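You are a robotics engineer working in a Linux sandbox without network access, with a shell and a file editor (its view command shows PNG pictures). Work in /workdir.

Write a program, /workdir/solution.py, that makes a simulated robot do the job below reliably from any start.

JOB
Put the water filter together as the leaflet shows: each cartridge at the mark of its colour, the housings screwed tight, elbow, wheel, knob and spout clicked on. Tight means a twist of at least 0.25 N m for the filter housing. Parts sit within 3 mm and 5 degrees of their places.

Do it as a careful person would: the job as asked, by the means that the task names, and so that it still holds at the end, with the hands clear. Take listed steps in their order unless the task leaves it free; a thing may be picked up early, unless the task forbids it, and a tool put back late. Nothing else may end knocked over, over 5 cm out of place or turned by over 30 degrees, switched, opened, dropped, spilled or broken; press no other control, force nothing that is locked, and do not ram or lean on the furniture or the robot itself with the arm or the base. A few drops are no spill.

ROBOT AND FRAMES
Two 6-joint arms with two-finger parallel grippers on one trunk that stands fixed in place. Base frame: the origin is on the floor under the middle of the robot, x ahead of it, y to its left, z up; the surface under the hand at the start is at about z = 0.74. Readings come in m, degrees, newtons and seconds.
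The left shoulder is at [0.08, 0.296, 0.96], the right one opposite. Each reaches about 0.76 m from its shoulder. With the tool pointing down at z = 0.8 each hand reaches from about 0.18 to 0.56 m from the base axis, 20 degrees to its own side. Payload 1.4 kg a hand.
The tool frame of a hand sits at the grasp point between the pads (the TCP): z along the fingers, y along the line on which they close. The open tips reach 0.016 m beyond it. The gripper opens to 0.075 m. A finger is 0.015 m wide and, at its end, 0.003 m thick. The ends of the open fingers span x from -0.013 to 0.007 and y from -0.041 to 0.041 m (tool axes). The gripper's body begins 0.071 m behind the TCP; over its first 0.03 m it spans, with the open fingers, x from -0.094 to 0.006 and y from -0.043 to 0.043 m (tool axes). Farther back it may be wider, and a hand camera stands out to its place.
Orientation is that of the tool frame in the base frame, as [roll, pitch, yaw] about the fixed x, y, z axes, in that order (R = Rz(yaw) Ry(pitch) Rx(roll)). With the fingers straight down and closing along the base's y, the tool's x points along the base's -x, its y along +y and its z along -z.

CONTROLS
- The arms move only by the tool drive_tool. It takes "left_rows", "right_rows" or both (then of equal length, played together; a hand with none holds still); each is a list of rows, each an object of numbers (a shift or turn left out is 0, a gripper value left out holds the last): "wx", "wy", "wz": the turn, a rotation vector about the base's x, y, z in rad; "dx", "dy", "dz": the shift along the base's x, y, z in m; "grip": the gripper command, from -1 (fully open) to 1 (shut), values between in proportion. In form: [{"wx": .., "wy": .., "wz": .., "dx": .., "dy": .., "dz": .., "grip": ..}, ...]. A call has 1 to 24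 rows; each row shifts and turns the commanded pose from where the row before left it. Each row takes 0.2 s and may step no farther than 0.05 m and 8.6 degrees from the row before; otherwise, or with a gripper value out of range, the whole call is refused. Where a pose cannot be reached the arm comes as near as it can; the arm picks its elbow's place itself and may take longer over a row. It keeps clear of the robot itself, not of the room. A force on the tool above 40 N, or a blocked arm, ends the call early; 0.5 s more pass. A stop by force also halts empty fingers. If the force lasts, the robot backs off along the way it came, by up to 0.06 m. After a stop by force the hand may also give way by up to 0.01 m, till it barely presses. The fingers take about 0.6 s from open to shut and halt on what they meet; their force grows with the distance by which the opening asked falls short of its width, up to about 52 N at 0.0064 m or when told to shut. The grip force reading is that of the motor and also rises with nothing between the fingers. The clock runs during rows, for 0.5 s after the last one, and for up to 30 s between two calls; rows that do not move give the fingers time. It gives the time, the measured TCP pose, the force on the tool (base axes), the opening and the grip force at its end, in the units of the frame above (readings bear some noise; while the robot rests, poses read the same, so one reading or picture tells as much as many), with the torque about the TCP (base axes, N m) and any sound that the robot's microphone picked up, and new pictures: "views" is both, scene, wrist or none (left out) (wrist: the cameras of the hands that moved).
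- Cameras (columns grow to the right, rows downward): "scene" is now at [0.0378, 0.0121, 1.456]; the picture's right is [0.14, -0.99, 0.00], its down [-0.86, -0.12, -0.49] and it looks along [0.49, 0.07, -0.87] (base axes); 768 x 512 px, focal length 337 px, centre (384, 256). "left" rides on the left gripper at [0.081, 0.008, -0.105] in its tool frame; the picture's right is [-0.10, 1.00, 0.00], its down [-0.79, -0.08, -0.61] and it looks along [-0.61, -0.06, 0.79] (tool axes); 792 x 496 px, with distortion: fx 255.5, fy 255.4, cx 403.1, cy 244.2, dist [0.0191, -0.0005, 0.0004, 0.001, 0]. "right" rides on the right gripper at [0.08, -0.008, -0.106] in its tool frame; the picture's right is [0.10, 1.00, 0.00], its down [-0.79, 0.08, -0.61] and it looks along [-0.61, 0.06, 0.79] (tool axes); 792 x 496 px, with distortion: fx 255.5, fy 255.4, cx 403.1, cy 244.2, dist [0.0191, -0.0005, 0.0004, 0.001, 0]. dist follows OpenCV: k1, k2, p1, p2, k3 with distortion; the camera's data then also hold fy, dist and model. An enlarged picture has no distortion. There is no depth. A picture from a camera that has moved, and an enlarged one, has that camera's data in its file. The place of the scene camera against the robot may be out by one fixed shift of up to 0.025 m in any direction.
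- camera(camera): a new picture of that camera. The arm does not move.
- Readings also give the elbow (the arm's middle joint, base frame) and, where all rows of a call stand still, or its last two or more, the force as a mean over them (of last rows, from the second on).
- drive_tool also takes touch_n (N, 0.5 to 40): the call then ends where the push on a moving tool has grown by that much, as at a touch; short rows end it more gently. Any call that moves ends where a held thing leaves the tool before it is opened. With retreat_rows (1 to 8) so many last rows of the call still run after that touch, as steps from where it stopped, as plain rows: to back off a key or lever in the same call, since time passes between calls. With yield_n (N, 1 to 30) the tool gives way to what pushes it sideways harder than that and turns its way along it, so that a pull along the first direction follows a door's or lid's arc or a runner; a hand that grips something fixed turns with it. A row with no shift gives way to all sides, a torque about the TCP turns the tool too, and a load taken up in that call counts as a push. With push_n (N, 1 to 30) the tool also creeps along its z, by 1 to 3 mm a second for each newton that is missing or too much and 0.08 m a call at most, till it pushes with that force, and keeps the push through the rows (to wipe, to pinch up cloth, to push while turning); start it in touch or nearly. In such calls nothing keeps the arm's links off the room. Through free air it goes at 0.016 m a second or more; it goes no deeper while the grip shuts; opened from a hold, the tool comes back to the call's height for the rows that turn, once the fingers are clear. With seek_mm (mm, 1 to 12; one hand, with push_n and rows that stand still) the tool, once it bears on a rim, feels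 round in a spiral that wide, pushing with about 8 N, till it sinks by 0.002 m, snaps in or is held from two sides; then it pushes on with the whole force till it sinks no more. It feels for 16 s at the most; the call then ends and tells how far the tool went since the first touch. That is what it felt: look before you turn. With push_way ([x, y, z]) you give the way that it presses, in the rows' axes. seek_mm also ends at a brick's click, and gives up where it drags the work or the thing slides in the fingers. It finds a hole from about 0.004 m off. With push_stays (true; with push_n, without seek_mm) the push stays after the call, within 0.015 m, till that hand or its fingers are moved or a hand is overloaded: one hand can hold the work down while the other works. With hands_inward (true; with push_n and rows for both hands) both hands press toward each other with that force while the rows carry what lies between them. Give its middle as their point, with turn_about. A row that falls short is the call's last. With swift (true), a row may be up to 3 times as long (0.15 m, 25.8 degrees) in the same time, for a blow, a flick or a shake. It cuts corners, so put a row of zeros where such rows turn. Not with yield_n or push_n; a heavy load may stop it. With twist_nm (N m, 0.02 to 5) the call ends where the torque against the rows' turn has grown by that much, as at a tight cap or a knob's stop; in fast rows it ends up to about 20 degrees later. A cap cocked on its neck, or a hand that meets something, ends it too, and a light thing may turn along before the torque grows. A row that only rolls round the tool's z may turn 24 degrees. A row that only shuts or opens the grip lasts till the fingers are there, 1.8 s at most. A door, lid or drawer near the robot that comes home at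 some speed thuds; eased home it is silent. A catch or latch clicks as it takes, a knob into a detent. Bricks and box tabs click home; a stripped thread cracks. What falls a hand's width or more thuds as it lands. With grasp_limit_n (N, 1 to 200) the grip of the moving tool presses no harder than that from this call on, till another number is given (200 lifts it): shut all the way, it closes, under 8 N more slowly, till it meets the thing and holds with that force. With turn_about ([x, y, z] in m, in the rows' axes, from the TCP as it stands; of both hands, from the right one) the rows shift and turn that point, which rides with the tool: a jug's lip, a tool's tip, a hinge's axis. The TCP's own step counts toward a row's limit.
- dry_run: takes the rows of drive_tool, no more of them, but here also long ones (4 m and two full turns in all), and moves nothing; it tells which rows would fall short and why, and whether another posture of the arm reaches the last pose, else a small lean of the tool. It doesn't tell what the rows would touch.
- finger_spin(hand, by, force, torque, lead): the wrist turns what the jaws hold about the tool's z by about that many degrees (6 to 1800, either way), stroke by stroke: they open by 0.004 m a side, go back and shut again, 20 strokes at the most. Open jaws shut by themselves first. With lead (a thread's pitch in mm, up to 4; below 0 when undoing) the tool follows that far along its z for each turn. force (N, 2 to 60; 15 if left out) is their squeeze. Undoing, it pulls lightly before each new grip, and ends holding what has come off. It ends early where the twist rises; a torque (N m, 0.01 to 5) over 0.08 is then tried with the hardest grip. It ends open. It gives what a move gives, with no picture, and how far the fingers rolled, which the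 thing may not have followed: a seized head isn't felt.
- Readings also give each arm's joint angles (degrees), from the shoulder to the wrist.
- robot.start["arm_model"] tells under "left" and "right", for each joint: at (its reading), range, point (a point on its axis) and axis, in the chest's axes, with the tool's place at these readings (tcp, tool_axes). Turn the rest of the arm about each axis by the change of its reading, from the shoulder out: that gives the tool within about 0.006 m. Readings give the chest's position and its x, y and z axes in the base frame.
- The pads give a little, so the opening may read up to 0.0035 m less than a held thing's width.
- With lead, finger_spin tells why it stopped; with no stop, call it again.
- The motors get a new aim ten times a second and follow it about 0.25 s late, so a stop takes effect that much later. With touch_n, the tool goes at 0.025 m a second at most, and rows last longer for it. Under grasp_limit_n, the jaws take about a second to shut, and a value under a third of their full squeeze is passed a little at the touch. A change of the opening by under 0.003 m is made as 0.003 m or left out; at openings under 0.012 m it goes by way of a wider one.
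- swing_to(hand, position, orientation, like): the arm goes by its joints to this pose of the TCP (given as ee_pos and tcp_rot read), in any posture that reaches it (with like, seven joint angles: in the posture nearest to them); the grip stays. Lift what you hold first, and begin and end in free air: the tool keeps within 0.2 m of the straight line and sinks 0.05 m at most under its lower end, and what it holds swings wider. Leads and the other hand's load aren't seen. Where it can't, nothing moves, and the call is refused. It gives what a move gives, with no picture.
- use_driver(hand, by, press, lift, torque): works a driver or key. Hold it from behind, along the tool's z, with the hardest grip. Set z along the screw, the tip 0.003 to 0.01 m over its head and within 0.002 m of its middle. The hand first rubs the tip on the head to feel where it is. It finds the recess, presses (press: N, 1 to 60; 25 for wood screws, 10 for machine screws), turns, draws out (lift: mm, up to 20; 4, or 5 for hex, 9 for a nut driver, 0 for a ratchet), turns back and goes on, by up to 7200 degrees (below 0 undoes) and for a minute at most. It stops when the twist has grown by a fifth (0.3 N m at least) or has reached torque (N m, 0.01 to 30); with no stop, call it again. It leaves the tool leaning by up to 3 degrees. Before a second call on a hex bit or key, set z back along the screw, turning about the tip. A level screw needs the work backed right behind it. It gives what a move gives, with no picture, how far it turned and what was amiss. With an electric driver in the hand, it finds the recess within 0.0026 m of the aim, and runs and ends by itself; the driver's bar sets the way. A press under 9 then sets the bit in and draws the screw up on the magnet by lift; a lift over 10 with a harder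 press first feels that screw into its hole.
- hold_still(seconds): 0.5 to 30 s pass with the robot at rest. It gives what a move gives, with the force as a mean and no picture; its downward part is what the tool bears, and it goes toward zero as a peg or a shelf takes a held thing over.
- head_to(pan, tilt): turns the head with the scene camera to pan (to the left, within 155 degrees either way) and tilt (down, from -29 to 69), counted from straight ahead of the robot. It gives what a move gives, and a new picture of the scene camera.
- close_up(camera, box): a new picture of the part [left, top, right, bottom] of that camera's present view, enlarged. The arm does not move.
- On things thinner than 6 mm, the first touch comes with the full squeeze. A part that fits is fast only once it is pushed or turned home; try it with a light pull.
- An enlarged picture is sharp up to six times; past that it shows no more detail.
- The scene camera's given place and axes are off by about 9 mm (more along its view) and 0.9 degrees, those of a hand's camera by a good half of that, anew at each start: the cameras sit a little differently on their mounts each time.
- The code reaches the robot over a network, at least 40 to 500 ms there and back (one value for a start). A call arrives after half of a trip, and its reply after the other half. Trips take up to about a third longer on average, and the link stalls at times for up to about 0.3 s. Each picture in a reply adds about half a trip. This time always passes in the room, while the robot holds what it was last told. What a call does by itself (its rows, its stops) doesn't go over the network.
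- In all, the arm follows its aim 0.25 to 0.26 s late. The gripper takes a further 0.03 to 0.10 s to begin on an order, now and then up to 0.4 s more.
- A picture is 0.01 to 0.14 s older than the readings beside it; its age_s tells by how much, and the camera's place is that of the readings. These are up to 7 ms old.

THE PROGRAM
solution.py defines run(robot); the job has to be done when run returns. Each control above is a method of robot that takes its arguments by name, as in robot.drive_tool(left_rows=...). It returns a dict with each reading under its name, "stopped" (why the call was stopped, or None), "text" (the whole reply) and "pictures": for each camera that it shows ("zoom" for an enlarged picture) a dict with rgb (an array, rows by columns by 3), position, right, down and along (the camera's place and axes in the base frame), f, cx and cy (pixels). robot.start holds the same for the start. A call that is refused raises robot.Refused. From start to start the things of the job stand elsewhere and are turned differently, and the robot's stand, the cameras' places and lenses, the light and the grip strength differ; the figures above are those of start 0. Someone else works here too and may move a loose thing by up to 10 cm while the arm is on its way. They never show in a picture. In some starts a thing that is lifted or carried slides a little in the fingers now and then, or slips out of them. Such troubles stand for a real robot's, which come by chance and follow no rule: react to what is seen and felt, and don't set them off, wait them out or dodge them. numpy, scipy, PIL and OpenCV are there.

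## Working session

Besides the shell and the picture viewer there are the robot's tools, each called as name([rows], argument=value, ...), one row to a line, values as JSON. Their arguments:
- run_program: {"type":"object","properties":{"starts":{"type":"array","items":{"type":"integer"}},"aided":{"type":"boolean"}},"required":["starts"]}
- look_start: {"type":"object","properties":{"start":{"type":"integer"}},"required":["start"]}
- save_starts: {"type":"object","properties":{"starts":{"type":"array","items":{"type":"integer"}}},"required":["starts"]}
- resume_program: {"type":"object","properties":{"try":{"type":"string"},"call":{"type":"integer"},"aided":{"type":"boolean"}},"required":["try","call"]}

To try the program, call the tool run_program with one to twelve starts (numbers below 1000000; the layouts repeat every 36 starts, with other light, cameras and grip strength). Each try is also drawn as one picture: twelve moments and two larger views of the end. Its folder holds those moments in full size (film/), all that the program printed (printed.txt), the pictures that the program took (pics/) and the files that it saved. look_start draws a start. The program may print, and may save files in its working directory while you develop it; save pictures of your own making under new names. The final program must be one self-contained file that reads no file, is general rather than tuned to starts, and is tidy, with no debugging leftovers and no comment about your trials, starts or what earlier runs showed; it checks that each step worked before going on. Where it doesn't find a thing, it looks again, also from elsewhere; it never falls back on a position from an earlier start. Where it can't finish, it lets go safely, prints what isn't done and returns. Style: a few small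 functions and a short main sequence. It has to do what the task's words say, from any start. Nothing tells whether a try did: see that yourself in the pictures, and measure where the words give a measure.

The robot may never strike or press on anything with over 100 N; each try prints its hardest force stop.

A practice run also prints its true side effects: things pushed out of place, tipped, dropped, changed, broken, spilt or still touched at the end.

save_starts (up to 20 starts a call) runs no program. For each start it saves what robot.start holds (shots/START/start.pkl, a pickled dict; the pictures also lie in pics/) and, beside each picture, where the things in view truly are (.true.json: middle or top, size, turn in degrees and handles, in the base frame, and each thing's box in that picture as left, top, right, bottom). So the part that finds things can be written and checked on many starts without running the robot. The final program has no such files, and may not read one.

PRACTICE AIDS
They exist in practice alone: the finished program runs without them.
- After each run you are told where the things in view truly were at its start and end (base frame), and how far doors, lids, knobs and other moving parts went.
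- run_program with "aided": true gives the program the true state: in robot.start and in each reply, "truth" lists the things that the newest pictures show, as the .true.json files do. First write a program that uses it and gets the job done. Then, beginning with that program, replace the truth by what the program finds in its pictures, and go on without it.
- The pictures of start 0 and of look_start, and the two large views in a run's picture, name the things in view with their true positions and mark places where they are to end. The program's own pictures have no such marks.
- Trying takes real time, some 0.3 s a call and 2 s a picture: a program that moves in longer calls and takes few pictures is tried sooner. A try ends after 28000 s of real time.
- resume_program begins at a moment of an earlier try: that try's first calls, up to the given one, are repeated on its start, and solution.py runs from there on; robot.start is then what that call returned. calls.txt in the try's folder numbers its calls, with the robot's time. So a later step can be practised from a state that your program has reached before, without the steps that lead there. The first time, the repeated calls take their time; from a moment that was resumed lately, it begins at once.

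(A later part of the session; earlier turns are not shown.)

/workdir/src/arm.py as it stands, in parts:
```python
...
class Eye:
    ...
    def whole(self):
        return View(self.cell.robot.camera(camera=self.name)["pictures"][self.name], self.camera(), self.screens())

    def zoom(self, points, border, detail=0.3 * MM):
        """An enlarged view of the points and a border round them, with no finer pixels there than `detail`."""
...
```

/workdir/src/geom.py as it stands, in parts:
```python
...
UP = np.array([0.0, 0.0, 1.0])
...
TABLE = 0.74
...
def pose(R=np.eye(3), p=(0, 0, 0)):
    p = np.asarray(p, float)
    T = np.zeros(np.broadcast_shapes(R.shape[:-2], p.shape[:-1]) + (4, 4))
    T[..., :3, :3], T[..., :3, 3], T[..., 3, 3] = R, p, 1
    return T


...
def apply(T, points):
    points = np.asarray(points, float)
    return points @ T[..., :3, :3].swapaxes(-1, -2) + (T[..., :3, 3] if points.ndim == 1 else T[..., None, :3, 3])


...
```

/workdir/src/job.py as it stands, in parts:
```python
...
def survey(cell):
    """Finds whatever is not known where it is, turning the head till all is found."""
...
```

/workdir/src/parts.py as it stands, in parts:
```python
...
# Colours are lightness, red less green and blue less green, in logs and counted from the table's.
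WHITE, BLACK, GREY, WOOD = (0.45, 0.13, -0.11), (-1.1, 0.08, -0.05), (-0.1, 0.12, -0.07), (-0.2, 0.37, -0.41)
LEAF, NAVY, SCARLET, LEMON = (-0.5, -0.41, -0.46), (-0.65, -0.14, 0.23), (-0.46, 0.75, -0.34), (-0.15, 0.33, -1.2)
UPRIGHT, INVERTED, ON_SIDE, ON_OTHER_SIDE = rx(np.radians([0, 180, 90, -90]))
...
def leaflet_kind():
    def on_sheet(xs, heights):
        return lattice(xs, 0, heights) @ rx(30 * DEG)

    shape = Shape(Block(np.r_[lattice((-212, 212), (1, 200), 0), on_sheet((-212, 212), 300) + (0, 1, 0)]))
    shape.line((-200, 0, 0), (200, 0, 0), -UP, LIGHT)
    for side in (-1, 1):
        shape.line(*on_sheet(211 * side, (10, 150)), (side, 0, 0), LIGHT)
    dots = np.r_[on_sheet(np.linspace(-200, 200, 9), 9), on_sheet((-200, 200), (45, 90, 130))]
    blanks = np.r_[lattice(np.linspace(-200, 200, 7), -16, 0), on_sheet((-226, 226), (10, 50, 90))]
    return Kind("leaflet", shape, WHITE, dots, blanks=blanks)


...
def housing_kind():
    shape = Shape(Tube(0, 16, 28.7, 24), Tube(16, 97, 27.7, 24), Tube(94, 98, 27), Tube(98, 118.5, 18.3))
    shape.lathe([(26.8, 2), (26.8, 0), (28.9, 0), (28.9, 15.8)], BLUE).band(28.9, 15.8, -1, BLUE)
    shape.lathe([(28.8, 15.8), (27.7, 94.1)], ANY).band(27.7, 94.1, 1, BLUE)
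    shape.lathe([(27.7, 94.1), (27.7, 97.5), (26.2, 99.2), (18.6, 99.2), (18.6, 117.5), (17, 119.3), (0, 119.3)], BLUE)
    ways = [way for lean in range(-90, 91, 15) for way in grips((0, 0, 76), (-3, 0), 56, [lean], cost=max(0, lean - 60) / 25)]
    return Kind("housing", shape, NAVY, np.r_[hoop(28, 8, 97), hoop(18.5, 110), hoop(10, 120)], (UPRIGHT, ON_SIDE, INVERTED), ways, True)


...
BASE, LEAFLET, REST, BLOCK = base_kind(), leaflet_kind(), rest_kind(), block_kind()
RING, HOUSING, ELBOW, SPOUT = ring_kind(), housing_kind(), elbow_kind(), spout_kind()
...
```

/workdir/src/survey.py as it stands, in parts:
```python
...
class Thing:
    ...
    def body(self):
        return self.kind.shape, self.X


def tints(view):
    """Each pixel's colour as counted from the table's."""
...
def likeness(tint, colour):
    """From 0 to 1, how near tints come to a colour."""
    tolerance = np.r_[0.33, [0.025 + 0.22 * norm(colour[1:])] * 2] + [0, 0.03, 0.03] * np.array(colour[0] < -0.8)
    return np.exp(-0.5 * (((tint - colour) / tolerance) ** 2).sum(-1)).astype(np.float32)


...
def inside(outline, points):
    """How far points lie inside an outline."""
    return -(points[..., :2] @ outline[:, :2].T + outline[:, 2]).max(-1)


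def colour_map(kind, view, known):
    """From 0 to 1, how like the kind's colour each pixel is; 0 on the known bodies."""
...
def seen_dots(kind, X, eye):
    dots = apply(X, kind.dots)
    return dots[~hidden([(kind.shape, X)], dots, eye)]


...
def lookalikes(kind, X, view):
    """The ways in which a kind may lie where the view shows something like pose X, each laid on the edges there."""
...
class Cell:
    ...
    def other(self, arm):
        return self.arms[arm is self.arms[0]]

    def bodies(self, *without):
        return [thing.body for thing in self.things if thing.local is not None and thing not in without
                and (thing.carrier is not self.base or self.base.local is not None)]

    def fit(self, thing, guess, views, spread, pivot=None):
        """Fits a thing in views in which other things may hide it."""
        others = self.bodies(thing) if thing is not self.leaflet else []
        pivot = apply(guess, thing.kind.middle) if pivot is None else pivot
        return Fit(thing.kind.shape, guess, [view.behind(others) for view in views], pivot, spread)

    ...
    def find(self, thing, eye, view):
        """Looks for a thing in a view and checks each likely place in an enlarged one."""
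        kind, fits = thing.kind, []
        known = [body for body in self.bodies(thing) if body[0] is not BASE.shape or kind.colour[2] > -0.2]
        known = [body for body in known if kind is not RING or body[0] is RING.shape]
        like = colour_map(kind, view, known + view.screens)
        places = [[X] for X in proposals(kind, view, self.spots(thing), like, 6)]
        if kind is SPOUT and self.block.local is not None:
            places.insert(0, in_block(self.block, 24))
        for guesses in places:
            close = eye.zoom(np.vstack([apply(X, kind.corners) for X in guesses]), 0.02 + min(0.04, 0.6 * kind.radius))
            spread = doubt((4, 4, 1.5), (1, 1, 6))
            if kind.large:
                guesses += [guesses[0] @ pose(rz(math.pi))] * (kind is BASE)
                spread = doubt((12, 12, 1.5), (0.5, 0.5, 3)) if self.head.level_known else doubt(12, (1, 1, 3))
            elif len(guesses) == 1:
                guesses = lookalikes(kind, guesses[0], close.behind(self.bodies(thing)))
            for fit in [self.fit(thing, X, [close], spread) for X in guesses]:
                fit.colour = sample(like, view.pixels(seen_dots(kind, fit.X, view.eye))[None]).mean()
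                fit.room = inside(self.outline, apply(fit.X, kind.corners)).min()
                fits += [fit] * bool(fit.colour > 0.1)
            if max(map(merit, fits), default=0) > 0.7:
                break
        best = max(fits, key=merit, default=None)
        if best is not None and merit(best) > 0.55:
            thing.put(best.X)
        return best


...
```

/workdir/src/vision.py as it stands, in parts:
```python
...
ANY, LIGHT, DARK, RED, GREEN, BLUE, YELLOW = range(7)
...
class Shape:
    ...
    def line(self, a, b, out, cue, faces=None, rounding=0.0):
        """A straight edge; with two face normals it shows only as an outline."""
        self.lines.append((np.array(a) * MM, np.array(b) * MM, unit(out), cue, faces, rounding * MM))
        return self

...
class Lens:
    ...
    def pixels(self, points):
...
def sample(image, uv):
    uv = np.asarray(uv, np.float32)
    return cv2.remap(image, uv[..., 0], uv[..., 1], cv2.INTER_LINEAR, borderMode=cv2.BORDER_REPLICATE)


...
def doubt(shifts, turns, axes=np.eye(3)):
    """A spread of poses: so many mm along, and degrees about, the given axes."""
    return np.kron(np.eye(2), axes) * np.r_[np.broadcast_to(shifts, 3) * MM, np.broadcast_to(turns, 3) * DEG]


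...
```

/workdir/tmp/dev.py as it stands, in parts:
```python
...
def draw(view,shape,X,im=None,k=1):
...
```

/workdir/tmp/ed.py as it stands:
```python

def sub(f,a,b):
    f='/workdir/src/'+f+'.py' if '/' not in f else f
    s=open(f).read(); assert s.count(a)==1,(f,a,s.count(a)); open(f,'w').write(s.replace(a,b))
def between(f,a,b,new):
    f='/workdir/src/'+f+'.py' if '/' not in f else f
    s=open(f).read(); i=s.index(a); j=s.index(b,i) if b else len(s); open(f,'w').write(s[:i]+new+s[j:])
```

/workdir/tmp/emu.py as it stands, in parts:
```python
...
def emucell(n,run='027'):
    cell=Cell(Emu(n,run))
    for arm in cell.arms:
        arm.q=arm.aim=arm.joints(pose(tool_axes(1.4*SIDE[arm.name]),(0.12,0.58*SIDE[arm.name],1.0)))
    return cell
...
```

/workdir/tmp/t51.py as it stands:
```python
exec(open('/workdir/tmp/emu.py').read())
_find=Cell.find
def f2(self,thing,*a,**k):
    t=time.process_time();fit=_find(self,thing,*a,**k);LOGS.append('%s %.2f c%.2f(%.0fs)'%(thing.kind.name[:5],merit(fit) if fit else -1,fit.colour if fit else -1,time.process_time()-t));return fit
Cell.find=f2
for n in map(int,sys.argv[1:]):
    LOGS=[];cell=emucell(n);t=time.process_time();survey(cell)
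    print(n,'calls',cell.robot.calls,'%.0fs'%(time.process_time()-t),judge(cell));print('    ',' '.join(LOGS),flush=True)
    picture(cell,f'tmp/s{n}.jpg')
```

```bash
cd /workdir && cat > tmp/t54.py <<'EOF'
exec(open('/workdir/tmp/emu.py').read())
ims=[]
for n in (1,6,7,9,10,11,12,13,14,15,16,17):
  cell=emucell(n);cell.things=cell.things[:1];survey(cell)
  T=cell.robot.truth;b=next(t for t in T if t['name']=='filter base');off=cell.base.X[:2,3]-b['centre'][:2]
  view=cell.head.whole();tt=tints(view);out=[]
  for name,th in (('flow knob',cell.knob),('month wheel',cell.wheel),('carbon cartridge',cell.cartridges[1])):
    t=next(t for t in T if t['name']==name)
    X=pose(p=np.r_[t['centre'][:2]+off,TABLE]);v=cell.head.zoom(apply(X,th.kind.corners),0.02)
    f=cell.fit(th,X,[v],doubt((6,6,1.5),(1,1,6)))
    c=sample(tt,view.pixels(seen_dots(th.kind,f.X,view.eye))[None])[0];out.append('%.2f %s'%(f.share,np.median(c,0)))
    if n in(10,11) and name!='carbon cartridge': ims.append(draw(v,th.kind.shape,f.X,k=2)[360:660,620:920])
  print(n,*out)
  if n==12:
    t=next(t for t in T if t['name']=='inlet elbow');X=pose(p=np.r_[t['centre'][:2]+off,TABLE]);v=cell.head.zoom(apply(X,th.kind.corners)*[1,1,0]+UP*.75,0.02)
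    G=lookalikes(ELBOW,X@ELBOW.lies[1],v);F=[cell.fit(cell.elbow,X,[v],doubt((4,4,1.5),(1,1,6))) for X in G];print([(round(f.share,2),f.count,f.X[2,:3]) for f in F],t)
    ims.append(draw(v,ELBOW.shape,max(F,key=merit).X,k=2)[360:660,620:920])
top=np.hstack(ims)
cv2.imwrite('tmp/m.png',np.vstack([top]+[cv2.imread(f'tmp/s{n}.jpg')[0:400,:1500] for n in (6,11)]))
EOF
python tmp/t54.py
```

```text
1 0.96 [-0.52  0.1  -0.06] 0.97 [ 0.04  0.29 -0.83] 0.91 [-0.77  0.11 -0.07]
6 0.97 [-0.65  0.1  -0.06] 0.94 [ 0.05  0.29 -0.83] 0.94 [-0.81  0.12 -0.09]
7 0.90 [-0.55  0.1  -0.06] 0.86 [ 0.05  0.29 -0.77] 0.91 [-0.79  0.09 -0.08]
9 1.00 [-0.52  0.11 -0.06] 0.89 [-0.01  0.29 -0.78] 0.93 [-0.86  0.12 -0.08]
10 0.95 [-0.58  0.1  -0.06] 0.92 [-0.01  0.29 -0.88] 0.93 [-0.8   0.12 -0.09]
11 0.98 [-0.66  0.08 -0.04] 0.87 [ 0.04  0.27 -0.69] 0.94 [-0.76  0.09 -0.08]
12 0.96 [-0.6   0.1  -0.05] 0.94 [-0.    0.26 -0.81] 0.80 [-0.78  0.12 -0.07]
[(0.56, 70, array([-0.01, -1.  ,  0.  ])), (0.54, 71, array([ 0., -1., -0.])), (0.76, 70, array([-0.01, -1.  , -0.02])), (0.77, 70, array([-0.03, -1.  , -0.01])), (0.48, 67, array([ 0.,  1., -0.])), (0.56, 66, array([ 0.  ,  1.  , -0.02]))] {'name': 'inlet elbow', 'centre': [0.52, 0.262, 0.749], 'size': [0.034, 0.019, 0.034], 'yaw': -158.0, 'tilt': 90, 'foot_top_z': [0.738, 0.76]}
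13 0.95 [-0.59  0.1  -0.06] 0.86 [ 0.01  0.29 -0.82] 0.82 [-0.79  0.12 -0.08]
14 0.93 [-0.63  0.09 -0.06] 0.89 [ 0.04  0.26 -0.81] 0.94 [-0.78  0.11 -0.08]
15 0.95 [-0.54  0.11 -0.06] 0.95 [-0.02  0.29 -0.85] 0.93 [-0.84  0.13 -0.09]
16 0.89 [-0.59  0.1  -0.08] 0.91 [-0.01  0.25 -0.87] 0.92 [-0.75  0.12 -0.08]
17 0.91 [-0.68  0.08 -0.07] 0.93 [ 0.04  0.28 -0.78] 0.80 [-0.77  0.11 -0.09]
```

View /workdir/tmp/m.png

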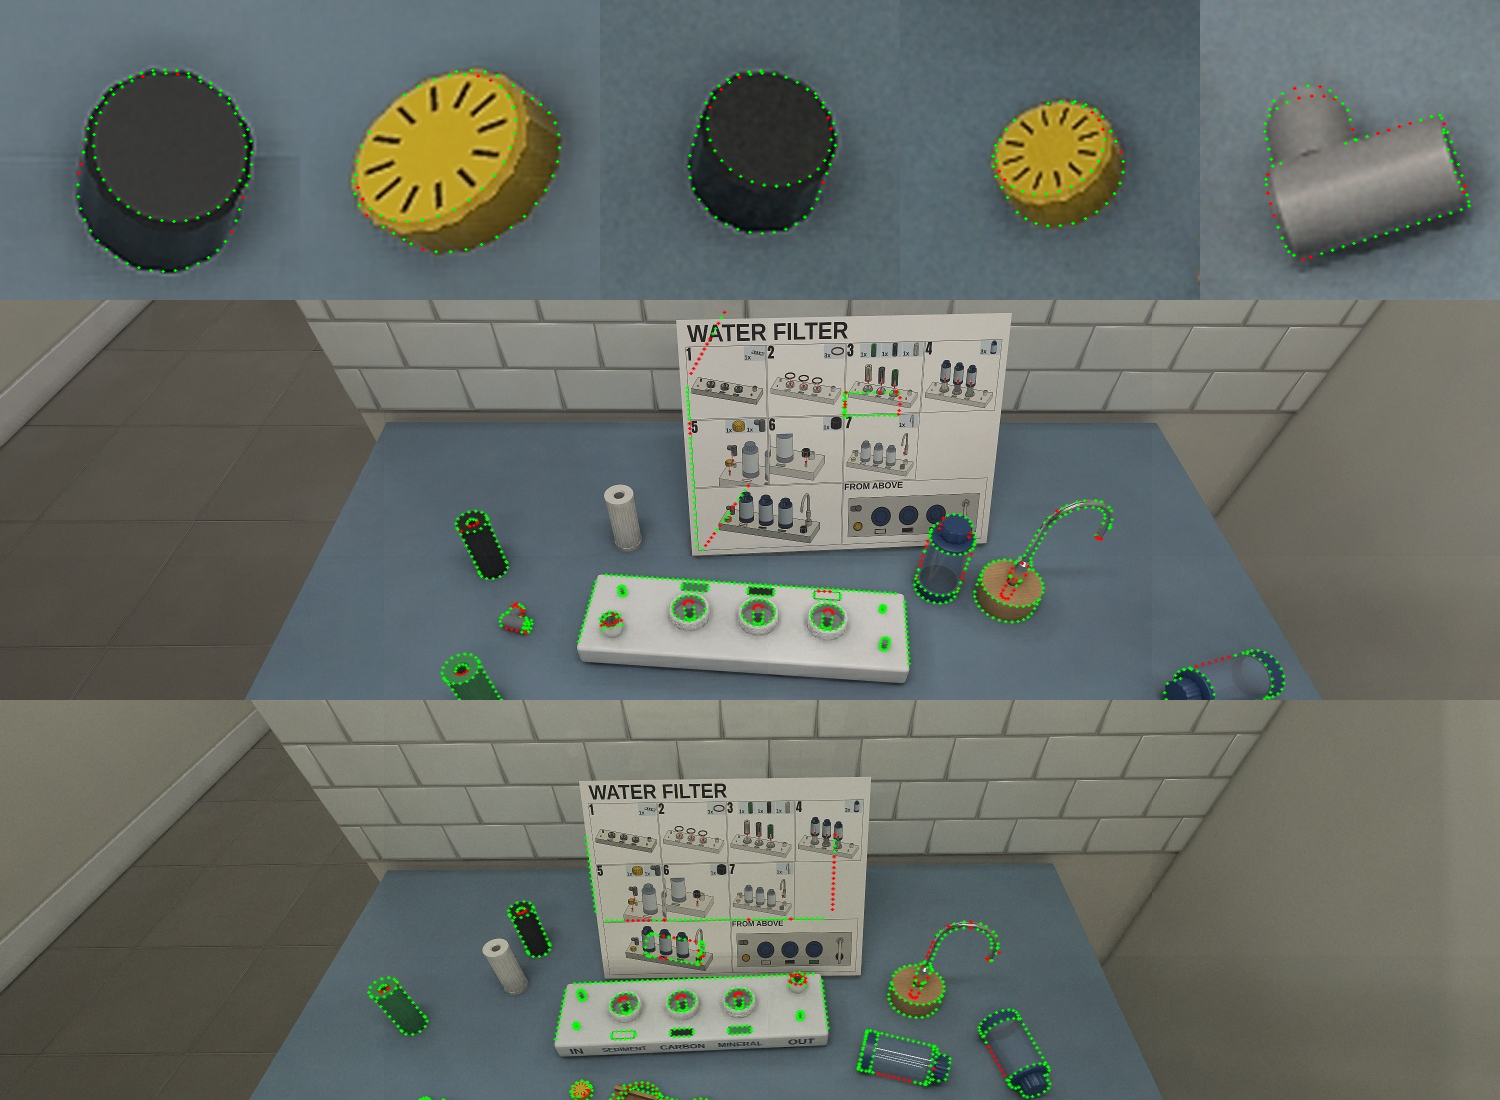

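```bash
cd /workdir && python - <<'EOF'
exec(open('tmp/ed.py').read())
sub('parts','(-1.1, 0.08, -0.05)','(-0.8, 0.1, -0.06)')
sub('parts','(-0.15, 0.33, -1.2)','(-0.05, 0.3, -0.95)')
sub('survey',' + [0, 0.03, 0.03] * np.array(colour[0] < -0.8)',' + [0, 0.015, 0.015] * np.array(colour[0] < -0.7)')
sub('parts','shape.line((-200, 0, 0), (200, 0, 0), -UP, LIGHT)','shape.line((-208, 0, 0), (208, 0, 0), -UP, YELLOW)')
sub('parts','(10, 150)), (side, 0, 0), LIGHT)','(3, 130)), (side, 0, 0), YELLOW)')
sub('survey','doubt((12, 12, 1.5), (0.5, 0.5, 3)) if','doubt((20, 20, 1.5), (0.5, 0.5, 4)) if')
sub('survey',"                fit.room = inside(self.outline, apply(fit.X, kind.corners)).min()\n","")
EOF
(python tmp/t51.py 1 6 7 9 10 11 > tmp/a.txt 2>&1 &  python tmp/t51.py 12 13 14 15 16 17 > tmp/b.txt 2>&1; wait); cat tmp/a.txt tmp/b.txt | sed 's/ring [^)]*)//g; s/ c0\.[0-9]*//g'
```

```text
1 calls 17 27s []
     base 0.97(1s) leafl 1.01(0s) seal  0.89(0s) spout 0.90(0s)    housi 0.81(2s) housi 0.84(2s) housi 0.87(2s) white 0.99(2s) black 0.92(2s) green 0.95(2s) wheel 0.94(2s) knob 0.97(2s) spout 0.84(2s) elbow 0.91(5s)
6 calls 37 77s ['filter housing d345 tilt 90/0']
     base 0.97(1s) leafl 0.92(1s) seal  0.90(0s) spout 0.75(0s)    housi 0.87(3s) housi 0.84(2s) housi 0.43(13s) white 0.98(2s) black 0.94(2s) green 0.95(2s) wheel 0.96(2s) knob 0.99(2s) spout 0.81(3s) elbow 0.94(5s) housi 0.43(18s) housi 0.43(19s)
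7 calls 17 37s []
     base 0.97(1s) leafl 1.01(0s) seal  0.89(0s) spout 0.81(0s)    housi 0.83(3s) housi 0.77(3s) housi 0.75(3s) white 0.96(3s) black 0.93(3s) green 0.95(3s) wheel 0.81(2s) knob 0.94(2s) spout 0.81(3s) elbow 0.88(8s)
9 calls 17 37s []
     base 0.96(1s) leafl 1.01(0s) seal  0.89(0s) spout 0.82(0s)    housi 0.90(3s) housi 0.97(3s) housi 0.88(3s) white 0.89(3s) black 0.94(3s) green 0.93(3s) wheel 0.84(3s) knob 1.01(2s) spout 0.90(4s) elbow 0.92(7s)
10 calls 19 42s []
     base 0.96(1s) leafl 1.01(1s) seal  0.83(0s) spout 0.87(0s)    housi 0.79(3s) housi 0.92(3s) housi 0.74(3s) white 0.94(3s) black 0.94(8s) green 0.95(3s) wheel 0.79(2s) knob 0.95(2s) spout 0.90(3s) elbow 0.95(7s)
11 calls 22 45s []
     base 0.97(1s) leafl 0.76(0s) seal  0.88(0s) spout 0.88(0s)    housi 0.89(3s) housi 0.89(3s) housi 0.90(3s) white 1.01(3s) black 0.94(3s) green 0.94(3s) wheel 0.67(11s) knob 0.94(2s) spout 0.86(3s) elbow 0.86(7s)
12 calls 26 62s []
     base 0.95(1s) leafl 1.01(0s) seal  0.92(0s) spout 0.73(0s)    housi 0.90(2s) housi 0.85(2s) housi 0.90(2s) white 0.88(2s) black 0.79(10s) green 0.88(2s) wheel 0.96(2s) knob 0.99(2s) spout 0.83(3s) elbow 0.57(32s)
13 calls 20 44s []
     base 0.96(1s) leafl 1.01(0s) seal  0.87(0s) spout 0.83(0s)    housi 0.82(3s) housi 0.76(2s) housi 0.85(2s) white 0.89(12s) black 0.83(3s) green 0.88(3s) wheel 0.86(2s) knob 0.93(2s) spout 0.81(4s) elbow 0.86(7s)
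14 calls 17 38s []
     base 0.96(1s) leafl 0.98(0s) seal  0.90(0s) spout 0.75(0s)    housi 0.83(3s) housi 0.84(3s) housi 0.80(3s) white 0.94(3s) black 0.94(3s) green 0.94(3s) wheel 0.90(2s) knob 0.91(3s) spout 0.84(4s) elbow 0.85(7s)
15 calls 20 46s []
     base 0.96(1s) leafl 1.01(0s) seal  0.89(0s) spout 0.77(0s)    housi 0.77(3s) housi 0.78(3s) housi 0.93(3s) white 0.94(3s) black 0.93(11s) green 0.94(3s) wheel 0.97(2s) knob 0.97(2s) spout 0.81(4s) elbow 0.80(8s)
16 calls 17 38s []
     base 0.97(1s) leafl 1.01(0s) seal  0.88(0s) spout 0.73(0s)    housi 0.98(3s) housi 0.83(3s) housi 0.90(3s) white 0.91(3s) black 0.94(3s) green 0.96(3s) wheel 0.95(2s) knob 0.96(2s) spout 0.83(4s) elbow 0.88(8s)
17 calls 17 37s []
     base 0.94(1s) leafl 1.00(0s) seal  0.88(0s) spout 0.74(0s)    housi 0.81(3s) housi 0.86(4s) housi 0.79(3s) white 0.87(3s) black 0.91(3s) green 0.95(3s) wheel 0.96(2s) knob 0.92(2s) spout 0.86(3s) elbow 0.83(7s)
```

```bash
cd /workdir && python - <<'EOF'
exec(open('tmp/ed.py').read())
between('survey','        known = [body for body in self.bodies(thing) if body[0] is not BASE','        places = [[X]','''        backdrops = [other for other in self.things if other.kind.large and likeness(other.kind.colour, kind.colour) < 0.1]
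        like = colour_map(kind, view, self.bodies(thing, *backdrops) + view.screens)
''')
EOF
(python tmp/t51.py 1 6 7 9 10 11 > tmp/a.txt 2>&1 &  python tmp/t51.py 12 13 14 15 16 17 > tmp/b.txt 2>&1; wait); cat tmp/a.txt tmp/b.txt | sed 's/ring [^)]*)//g; s/ c0\.[0-9]*//g; s/base.*seal[^)]*)//'; cat tmp/t18.py
```

```text
1 calls 14 36s ['missing sealing ring', 'missing sealing ring', 'missing sealing ring']
      spout 0.90(0s)    housi 0.81(3s) housi 0.84(3s) housi 0.87(3s) white 0.99(3s) black 0.92(3s) green 0.95(3s) wheel 0.94(2s) knob 0.97(2s) spout 0.84(3s) elbow 0.91(7s)      
6 calls 17 36s ['missing sealing ring', 'missing sealing ring', 'missing sealing ring']
      spout 0.75(0s)    housi 0.87(3s) housi 0.91(3s) housi 0.84(3s) white 0.98(3s) black 0.94(3s) green 0.95(3s) wheel 0.96(2s) knob 0.99(2s) spout 0.81(4s) elbow 0.94(7s)      
7 calls 14 35s ['missing sealing ring', 'missing sealing ring', 'missing sealing ring']
      spout 0.81(0s)    housi 0.83(3s) housi 0.77(3s) housi 0.75(3s) white 0.96(3s) black 0.93(3s) green 0.95(3s) wheel 0.81(2s) knob 0.94(2s) spout 0.81(3s) elbow 0.88(8s)      
9 calls 14 37s ['missing sealing ring', 'missing sealing ring', 'missing sealing ring']
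      spout 0.82(0s)    housi 0.90(3s) housi 0.97(4s) housi 0.88(3s) white 0.89(3s) black 0.94(3s) green 0.93(3s) wheel 0.84(3s) knob 1.01(2s) spout 0.90(3s) elbow 0.92(7s)      
10 calls 16 40s ['missing sealing ring', 'missing sealing ring', 'missing sealing ring']
      spout 0.87(0s)    housi 0.79(3s) housi 0.92(3s) housi 0.74(3s) white 0.94(3s) black 0.94(7s) green 0.95(3s) wheel 0.79(2s) knob 0.95(2s) spout 0.90(4s) elbow 0.95(7s)      
11 calls 19 44s ['missing sealing ring', 'missing sealing ring', 'missing sealing ring']
      spout 0.88(0s)    housi 0.89(3s) housi 0.89(3s) housi 0.90(3s) white 1.01(3s) black 0.94(3s) green 0.94(3s) wheel 0.67(10s) knob 0.94(2s) spout 0.86(3s) elbow 0.86(7s)      
12 calls 23 80s ['missing sealing ring', 'missing sealing ring', 'missing sealing ring']
      spout 0.73(0s)    housi 0.90(3s) housi 0.85(3s) housi 0.90(3s) white 0.88(3s) black 0.79(14s) green 0.88(3s) wheel 0.96(2s) knob 0.99(2s) spout 0.83(4s) elbow 0.57(41s)      
13 calls 17 44s ['missing sealing ring', 'missing sealing ring', 'missing sealing ring']
      spout 0.83(0s)    housi 0.82(3s) housi 0.76(3s) housi 0.85(3s) white 0.89(11s) black 0.83(3s) green 0.88(3s) wheel 0.86(2s) knob 0.93(2s) spout 0.81(3s) elbow 0.86(7s)      
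14 calls 14 35s ['missing sealing ring', 'missing sealing ring', 'missing sealing ring']
      spout 0.75(0s)    housi 0.83(2s) housi 0.84(3s) housi 0.80(3s) white 0.94(3s) black 0.94(3s) green 0.94(3s) wheel 0.90(2s) knob 0.91(2s) spout 0.84(3s) elbow 0.85(7s)      
15 calls 17 44s ['missing sealing ring', 'missing sealing ring', 'missing sealing ring']
      spout 0.77(0s)    housi 0.77(3s) housi 0.78(3s) housi 0.93(3s) white 0.94(3s) black 0.93(10s) green 0.94(3s) wheel 0.97(2s) knob 0.97(2s) spout 0.81(3s) elbow 0.80(8s)      
16 calls 14 37s ['missing sealing ring', 'missing sealing ring', 'missing sealing ring']
      spout 0.73(0s)    housi 0.98(3s) housi 0.83(3s) housi 0.90(3s) white 0.91(3s) black 0.94(3s) green 0.96(3s) wheel 0.95(2s) knob 0.96(2s) spout 0.83(3s) elbow 0.88(8s)      
17 calls 14 32s ['missing sealing ring', 'missing sealing ring', 'missing sealing ring']
      spout 0.74(0s)    housi 0.81(3s) housi 0.86(3s) housi 0.79(3s) white 0.87(3s) black 0.91(2s) green 0.95(3s) wheel 0.96(2s) knob 0.92(2s) spout 0.86(3s) elbow 0.83(6s)      
exec(open('/workdir/tmp/dev.py').read())
only=os.environ.get('ONLY','')
for n in map(int,sys.argv[1:]):
    cell=truthcell(n);out=[];t0=time.time()
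    flip=cell.base.X[1,0]>0;necks=[shift(x,0,DECK) for x in NECKS];o=necks[::-1] if flip else necks
    S=[(r,raised(s,.0215),4) for r,s in zip(cell.rings,necks)]+[(c,s,24) for c,s in list(zip(cell.cartridges,necks))[::1 if flip else -1]]+[(h,raised(s,.012),80) for h,s in zip(cell.housings,o)]
    S+=[(cell.elbow,shift(-170,28,DECK)@pose(rz(math.pi)),14),(cell.wheel,shift(-170,-28,DECK),8),(cell.knob,shift(160,-28,DECK),12),(cell.spout,shift(160,30,DECK)@pose(rz(-math.pi/2)),22)]
    for th,seat,rise in S:
        if th.local is None: continue
        txt=th.kind.name[:5]+':';t1=time.time()
        if not only or th.kind.name[:5] in only:
          p=Plan(th,seat,rise*MM+0.012)
          try:
            for k in range(5):
                arm,way,T=p.take();txt+=f' {arm.name[0]} '+desc(T)
                th.put(T@inv(way.T));th.carrier=arm;th.local=inv(T)@th.local;arm.held=th;arm.way=way
                final,X=p.bring(arm);txt+='>'+desc(X@inv(th.local))
                arm.held=None;th.put(X)
                if final:break
            if th.kind is HOUSING:
                arm,way,a=stroke(th,HANDLES[HOUSING],-120*DEG);txt+=' S %s %s %.0f'%(arm.name[0],desc(th.X@way.T),a/DEG)
            elif not th.kind.round:
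                A=swivels(th,seat);yaw=bearing((inv(cell.base.X@seat)@th.X)[:3,0]);left=-min(A,key=lambda a:abs(wrap(a-yaw))+0.01*abs(a))
                while abs(left)>0.1:
                    arm,way,a=stroke(th,HANDLES[th.kind],left);txt+=' S %s %s @%.0f %.0f'%(arm.name[0],desc(th.X@way.T),way.at[0]/MM,a/DEG);left-=a;th.put(th.X@pose(rz(a)))
                    if abs(left)<=0.1:
                        arm,way,a=stroke(th,th.kind.grips,1e-6);txt+=' P %s %s'%(arm.name[0],desc(th.X@way.T))
          except Setback as e: txt+=' FAIL '+str(e)[:18]
          out.append(txt+' %.0fs'%(time.time()-t1))
        th.put(cell.base.X@seat@(shift(0,0,-8) if th.kind is HOUSING else shift(0,0,-21.5) if th.kind is RING else np.eye(4)),cell.base)
    print(n,cell.base.X[:2,3],'%.0f'%(bearing(cell.base.X[:3,0])/DEG),' | '.join(out),flush=True)
```

```bash
cd /workdir && sed -i 's/kind.colour) < 0.1\]/kind.colour) < 0.15]/' src/survey.py && python tmp/t51.py 14 | head -1; (ONLY=housi,spout python tmp/t18.py $(seq 0 17) > tmp/a.txt 2>&1 &  ONLY=housi,spout python tmp/t18.py $(seq 18 35) > tmp/b.txt 2>&1; wait); cat tmp/a.txt tmp/b.txt | sed 's/ S [^|]*//g' | cut -c1-230
```

```text
14 calls 17 31s []
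Still running in the background as job /tmp/bash_jobs.1000/4334afc0ef36 (pid 6348).
```

```bash
cd /workdir && cat tmp/a.txt tmp/b.txt | sed 's/ S [^|]*//g' | cut -c1-200
```

```text
0 [0.54 0.16] -102 housi: r h81 l15>h90 l15 l h-90 l-30>h3 l60| housi: r h-63 l-30>h48 l60| housi: r h-15 l0>h18 l90| spout: l h-19 l58>h-27 l60
1 [0.59 0.12] 99 housi: r h-11 l0>h24 l90| housi: r h95 l-30>h39 l60| housi: r h91 l-31>h24 l60| spout: l h-51 l69>h39 l72 7s
2 [0.53 0.14] -84 housi: l h-15 l45>h111 l-45| housi: r h-17 l-0>h-120 l0 r h60 l-30>h51 l60| housi: r h-40 l45>h-90 l-45 r h15 l60>h36 l60| spout: r h-9 l58>h-9 l60
3 [ 0.53 -0.05] -90 housi: r h94 l-31>h45 l60| housi: r h69 l-30>h30 l60| housi: FAIL the housing is out 19s | spout: r h-20 l57>h-0 l60
4 [0.49 0.16] -93 housi: l h-50 l45>h-3 l45| housi: FAIL the housing is out 20s | housi: r h-31 l-0>h-90 l0 r h90 l-30>h42 l60| spout: r h-9 l57>h-3 l60
5 [ 0.59 -0.  ] -75 housi: r h3 l60>h30 l60| housi: r h19 l0>h60 l0 r h-120 l-30>h30 l60| housi: r h-70 l-16>h30 l75| spout: r h-21 l73>h0 l72
6 [0.57 0.01] 85 housi: r h11 l60>h40 l60| housi: r h-62 l-16>h10 l75| housi: r h-76 l45>h-95 l-45| spout: r h-39 l57>h40 l60 8s
7 [ 0.56 -0.02] 87 housi: r h-39 l-15>h12 l75| housi: r h-30 l-15>h12 l75| housi: r h-7 l-0>h-18 l90| spout: r h-15 l70>h57 l72 7s
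8 [0.45 0.11] -91 housi: r h-80 l-15>h14 l75| housi: r h-125 l-30>h44 l60| housi: r h103 l-15>h29 l75| spout: r h-3 l74>h-16 l72
9 [0.55 0.12] 74 housi: l h-75 l30>h104 l-60| housi: r h-72 l-30>h44 l60| housi: r h9 l45>h29 l45| spout: r h31 l72>h30 l-18 l h30 l-22>h29 l68
10 [0.48 0.14] -103 housi: r h-16 l-0>h60 l-0 l h-120 l30>h107 l-60| housi: FAIL the housing is out 10s | housi: r h-24 l-15>h17 l75| spout: l h-9 l73>h-28 l72
11 [0.58 0.12] -88 housi: r h73 l15>h90 l15 l h-90 l-30>h-13 l60| housi: r h-125 l-30>h47 l60| housi: r h12 l45>h-90 l-45 r h15 l60>h32 l60| spout: r h-43 l58>h-13 l60
12 [ 0.59 -0.03] -97 housi: r h77 l-30>h38 l60| housi: r h97 l-31>h38 l60| housi: r h-82 l-31>h23 l60| spout: r h22 l73>h-22 l72
13 [0.53 0.1 ] -101 housi: r h69 l0>h4 l90| housi: r h-131 l-30>h49 l60| housi: r h31 l-16>h19 l75| spout: r h14 l73>h-11 l72
18 [0.57 0.11] -101 housi: r h58 l15>h90 l15 l h-90 l-30>h-11 l60| housi: r h-83 l-30>h34 l60| housi: r h-3 l30>h90 l30 l h-90 l-30>h-11 l60| spout: r h15 l73>h-26 l72
19 [ 0.51 -0.06] -86 housi: r h5 l30>h154 l-60| housi: r h-10 l-16>h19 l75| housi: r h97 l-30>h19 l60| spout: r h4 l73>h-11 l72
20 [0.49 0.09] -90 housi: r h-10 l-15>h15 l75| housi: r h-8 l-0>h60 l0 r h-120 l-30>h45 l60| housi: r h-17 l30>h-75 l-60| spout: r h11 l73>h-15 l72
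21 [0.55 0.16] -94 housi: r h111 l15>h90 l15 l h-90 l-30>h-4 l60| housi: r h40 l0>h90 l-0 r h-90 l-30>h41 l60| housi: r h-63 l-16>h26 l75| spout: l h-47 l58>h-19 l60
22 [0.5  0.05] -89 housi: r h2 l-15>h16 l75| housi: FAIL the housing is out 17s | housi: r h-133 l-30>h31 l60| spout: r h-17 l58>h-14 l60
23 [0.48 0.04] -84 housi: r h-9 l-15>h21 l75| housi: r h120 l-31>h36 l60| housi: r h-79 l-31>h36 l60| spout: r h31 l74>h-9 l72
24 [0.51 0.12] -90 housi: r h22 l30>h-75 l-60 l h-45 l45>h-15 l45| housi: r h119 l-30>h45 l60| housi: r h37 l30>h-75 l-60| spout: r h-2 l73>h-15 l72
25 [0.52 0.13] -83 housi: r h90 l-16>h22 l75| housi: r h-0 l-31>h52 l60| housi: r h-86 l-30>h37 l60| spout: l h-42 l58>h-8 l60
26 [0.59 0.1 ] -91 housi: FAIL the housing is out 19s | housi: r h-60 l-30>h44 l60| housi: r h31 l45>h105 l-45 r h0 l60>h29 l60| spout: r h21 l73>h-16 l72
27 [0.56 0.12] 97 housi: l h-51 l45>h-8 l45| housi: r h-18 l-16>h22 l75| housi: r h-48 l45>h-105 l-45 r h-0 l60>h37 l60| spout: r h-8 l71>h52 l72
```

```bash
cd /workdir && kill -- -$(cat /tmp/bash_jobs.1000/4334afc0ef36/pid); cat tmp/a.txt tmp/b.txt | grep FAIL | cut -c1-20; sed -i 's/for lean in range(-90, 91, 15) for way in grips((0, 0, 76)/for lean in range(-120, 121, 15) for way in grips((0, 0, 76)/' src/parts.py; (ONLY=housi python tmp/t18.py 3 4 10 > tmp/a.txt 2>&1 &  ONLY=housi python tmp/t18.py 22 26 16 > tmp/b.txt 2>&1; wait); cat tmp/a.txt tmp/b.txt | sed 's/ S [^|]*//g' | cut -c1-230
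```

```text
3 [ 0.53 -0.05] -90 
4 [0.49 0.16] -93 ho
10 [0.48 0.14] -103 
22 [0.5  0.05] -89 h
26 [0.59 0.1 ] -91 h
3 [ 0.53 -0.05] -90 housi: r h94 l-31>h45 l60| housi: r h69 l-30>h30 l60| housi: r h-9 l15>h-60 l15 r h-60 l-30>h15 l60
4 [0.49 0.16] -93 housi: l h-50 l45>h-3 l45| housi: r h4 l-15>h60 l-15 r h-120 l-30>h42 l60| housi: r h-31 l-15>h90 l-15 r h-90 l-30>h42 l60
10 [0.48 0.14] -103 housi: r h-16 l-0>h60 l-0 l h-120 l30>h107 l-60| housi: r h-11 l-16>h-120 l-15 r h60 l-30>h47 l60| housi: r h-24 l-15>h17 l75
22 [0.5  0.05] -89 housi: r h2 l-15>h16 l75| housi: r h-26 l-16>h-90 l-15 r h90 l-30>h46 l60| housi: r h-133 l-30>h31 l60
26 [0.59 0.1 ] -91 housi: r h21 l15>h60 l15 l h60 l-30>h-16 l60| housi: r h-60 l-30>h44 l60| housi: r h31 l45>h105 l-45 r h0 l60>h29 l60
16 [0.51 0.04] -90 housi: r h-95 l-31>h45 l60| housi: r h16 l-0>h-90 l0 r h90 l-30>h45 l60| housi: r h16 l45>h-90 l-45
```

```bash
cd /workdir && for r in 025_start0 025_start8 026_start1 026_start2 026_start4 026_start6; do echo == $r; grep -E "=== STEP|relaxed|lined up|bring True|SETBACK" runs/$r/log.txt | awk '/STEP/{s=$0; sub(/.*STEP/,"",s); n=0} /bring True/{b=$5" "$6} /lined up/{n++} /relaxed/{x=$0; sub(/.*relaxed/,"",x); sub(/ M .*/,"",x); print s, b, "tries", n, x}' | cut -c1-170; done
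```

```text
== 025_start0
 3 green cartridge h-27 l45 tries 1  off [-0.39 -0.19 -0.76] tilt [-0.3  -0.02  0.01] F [-1.8  1.  -0.6]
 4 black cartridge h-12 l45 tries 1  off [ 0.09 -1.64 -0.24] tilt [-0.27  0.14  0.21] F [-1.1  1.7 -1.2]
 5 white cartridge h3 l45 tries 1  off [ 0.57 -4.42 -0.76] tilt [-0.72 -0.03  0.02] F [-0.4  0.8  1.4]
== 025_start8
== 026_start1
 3 white cartridge h-21 l45 tries 1  off [0.63 0.04 1.13] tilt [-0.11  0.07  0.1 ] F [ 0.2 -0.5  0.6]
 4 black cartridge h-22 l60 tries 3  off [ 0.54 -0.68 -1.15] tilt [-0.08  0.07  0.21] F [-1.5  0.4  1.3]
 5 green cartridge h-6 l45 tries 1  off [ 0.76  0.85 -0.62] tilt [ 0.35 -0.12  0.13] F [ 3.  -0.2  0.5]
 9 elbow h8 l61 tries 1  off [ 0.93 -1.02  0.08] tilt [-0.2   0.06  0.42] F [-1.4  1.2  0.8]
 9 elbow h8 l61 tries 1  off [ 0.33  0.9  -0.12] tilt [0.25 0.17 1.58] F [-1.4  1.1 -0.2]
 9 elbow h8 l61 tries 1  off [ 0.48  1.13 -0.19] tilt [0.57 0.26 1.54] F [-0.5  0.4  0.8]
== 026_start2
 3 green cartridge h-25 l45 tries 1  off [-1.62 -0.92  0.84] tilt [-0.47  0.35  0.33] F [-2.   1.2  0.4]
 4 black cartridge h-10 l45 tries 5  off [2.07 7.09 9.31] tilt [ 2.11 -0.68  0.36] F [-3.3  0.6  3.1]
 5 white cartridge h-10 l46 tries 1  off [-0.04 -0.54 -0.52] tilt [ 0.07 -0.03  0.2 ] F [ 2.5 -0.5  0.5]
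 9 elbow h5 l15 tries 1  off [-0.44 -0.46  0.42] tilt [-0.09  0.08  0.13] F [-5.3 -0.4  1.1]
 10 wheel h65 l-0 tries 5  off [-0.05 -0.38 -0.02] tilt [-0.39 -0.44  0.09] F [4.  1.  2.2]
 11 knob h35 l40 tries 1  off [-0.33  0.1  -0.1 ] tilt [-0.04  0.01  0.17] F [-2.8 -1.2  0.3]
 12 spout h-10 l60 tries 2  off [-2.77  1.63  0.23] tilt [ 0.42 -0.04  0.3 ] F [ 1.3  0.2 -0.6]
== 026_start4
 3 green cartridge h-33 l30 tries 4  off [-1.16 -3.08  3.32] tilt [-0.01 -0.15 -0.29] F [-3.7  0.9 -1. ]
 4 black cartridge h-18 l30 tries 1  off [ 0.   -1.1   1.24] tilt [0.23 0.15 0.2 ] F [-0.8  0.2  0.5]
 5 white cartridge h-3 l45 tries 1  off [ 0.83  0.37 -0.24] tilt [ 0.21  0.25 -0.1 ] F [-0.7  0.3 -1.4]
 9 elbow h87 l-15 tries 4  off [ 0.05  0.36 -1.11] tilt [ 0.34 -0.13  0.05] F [ 1.  -0.2 -2.1]
 10 wheel h57 l-0 tries 1  off [-1.08  0.55 -0.84] tilt [0.13 0.   0.3 ] F [1.9 1.5 1.5]
 11 knob h-33 l20 tries 1  off [-0.05 -0.6   0.7 ] tilt [-0.02  0.1  -0.16] F [ 3.1 -2.5  1.5]
 12 spout h72 l60 tries 1  off [-1.67  1.23 -1.  ] tilt [ 0.33  0.21 -0.11] F [-0.6 -1.5  1.6]
== 026_start6
 4 black cartridge h11 l88 tries 9  off [-2.87 -0.98  1.88] tilt [-0.31  0.6  -0.6 ] F [ 0.8 -0.7 -0.4]
 4 black cartridge h11 l88 tries 9  off [ 1.04  2.54 -1.76] tilt [ 0.79 -0.16 -0.37] F [-2.6  1.9  3.2]
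 5 green cartridge h-19 l45 tries 1  off [0.5  0.57 0.54] tilt [ 0.22 -0.38  0.27] F [-1.8  1.5  0.2]
 9 elbow h-5 l54 tries 3  off [-1.1  -2.32  0.62] tilt [-0.55  0.63 -0.02] F [ 2.  -3.1  0.6]
 10 wheel h11 l40 tries 4  off [-0.27 -0.01 -0.21] tilt [-0.21 -0.07 -0.16] F [-1.7 -0.4 -0.9]
 11 knob h-20 l40 tries 1  off [ 0.5   0.18 -0.15] tilt [-0.26  0.04 -0.32] F [-2.4 -0.3  0.4]
```

```bash
cd /workdir && python - <<'EOF'
import re,glob
import numpy as np
# believed lateral offset at the last free step before contact, and the outcome
for r in ['026_start1','026_start2','026_start4','026_start6']:
    step='';rows=[];out=[]
    def flush():
        global rows
        if rows and ('ring' not in step and 'housing' not in step):
            d={'cartridge':24,'elbow':14,'wheel':8,'knob':12,'spout':22}[step.split()[-1]]
            near=[x for x in rows if x[3]>d-2.5]
            k=near[-1] if near else rows[0]
            out.append('%s:%s(%.1f,%.1f|%.1f)%s'%(step.split()[-1][:4],n,k[1],k[2],rows[-1][3],'' if rows[-1][3]<d/2 else ' MISS'))
        rows=[]
    for l in open(f'runs/{r}/log.txt'):
        if '=== STEP' in l: flush();step=l.split('STEP')[1].strip();n=-1
        elif 'lined up' in l: flush();n+=1
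        elif 'bring' in l or 'take ' in l: flush()
        elif '   down' in l and n>=0:
            v=[float(x) for x in re.findall(r'-?\d+\.?\d*',l.split('down')[1])];rows.append(v)
    flush();print(r,'  '.join(out))
EOF
```

```text
026_start1 cart:0(-0.3,-0.2|0.4)  cart:0(-0.5,-0.1|16.1) MISS  cart:1(0.8,-0.4|16.3) MISS  cart:2(-0.5,0.5|-1.4)  cart:0(0.1,-0.7|-1.4)  elbo:0(0.7,-0.6|0.5)  whee:0(0.8,0.6|5.5) MISS  whee:1(-0.5,-1.0|0.7)  whee:2(0.4,0.9|6.0) MISS  whee:3(0.5,1.1|6.0) MISS  whee:4(1.6,1.4|5.6) MISS  whee:5(5.5,1.8|6.9) MISS  whee:6(6.7,3.4|7.2) MISS  whee:7(7.5,1.8|7.8) MISS  whee:8(0.1,1.3|5.2) MISS  whee:9(5.3,3.2|7.0) MISS  whee:10(2.5,1.6|6.5) MISS  whee:11(6.7,3.0|7.5) MISS  whee:12(6.5,2.0|7.2) MISS  whee:13(6.6,2.7|8.0) MISS
026_start2 cart:0(-0.2,-0.5|0.5)  cart:0(1.2,-0.7|18.5) MISS  cart:1(0.7,-0.4|18.0) MISS  cart:2(0.9,0.2|15.8) MISS  cart:3(3.0,-1.4|15.4) MISS  cart:4(6.6,-2.8|10.1)  cart:0(0.1,0.0|-1.2)  elbo:0(-0.5,-0.4|1.4)  whee:0(2.3,0.7|7.8) MISS  whee:1(1.1,0.1|7.0) MISS  whee:2(2.8,0.4|7.7) MISS  whee:3(2.4,0.1|7.5) MISS  whee:4(1.0,-0.1|0.5)  knob:0(0.5,-0.2|0.5)  spou:0(2.0,0.1|18.4) MISS  spou:1(1.0,1.4|0.9)
026_start4 cart:0(16.0,-7.8|26.9) MISS  cart:1(12.0,-5.9|26.2) MISS  cart:2(15.3,-6.7|18.8) MISS  cart:3(-2.3,1.0|2.6)  cart:0(1.5,-1.8|0.6)  cart:0(1.4,-0.3|-0.8)  elbo:0(1.8,-0.7|10.8) MISS  elbo:1(-0.0,-0.7|9.9) MISS  elbo:2(1.3,-0.3|10.4) MISS  elbo:3(1.9,0.7|-0.5)  whee:0(0.2,-0.2|-0.5)  knob:0(0.5,0.4|0.8)  spou:0(1.8,0.8|0.7)
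026_start6 cart:0(13.6,-7.9|24.1) MISS  cart:1(15.5,-8.3|22.6) MISS  cart:2(1.5,-1.3|18.4) MISS  cart:3(2.8,-1.0|19.7) MISS  cart:4(6.0,-3.3|20.6) MISS  cart:5(-0.1,0.4|-0.3)  cart:6(3.4,-2.5|20.2) MISS  cart:7(10.8,-9.1|25.3) MISS  cart:8(1.6,-3.3|5.8)  cart:0(2.9,-0.4|0.3)  elbo:0(2.3,-4.0|1.7)  elbo:1(1.1,-3.8|1.2)  elbo:2(3.3,-1.7|1.3)  whee:0(1.0,-0.6|5.7) MISS  whee:1(7.5,2.9|7.4) MISS  whee:2(2.2,0.6|6.1) MISS  whee:3(1.4,0.1|0.5)  knob:0(1.4,0.9|0.7)  spou:0(0.5,0.1|17.5) MISS  spou:1(0.9,1.5|17.3) MISS  spou:2(9.0,11.1|21.3) MISS  spou:3(1.5,1.0|4.3)  spou:4(1.3,1.1|1.6)  spou:5(1.0,-0.1|0.6)
```

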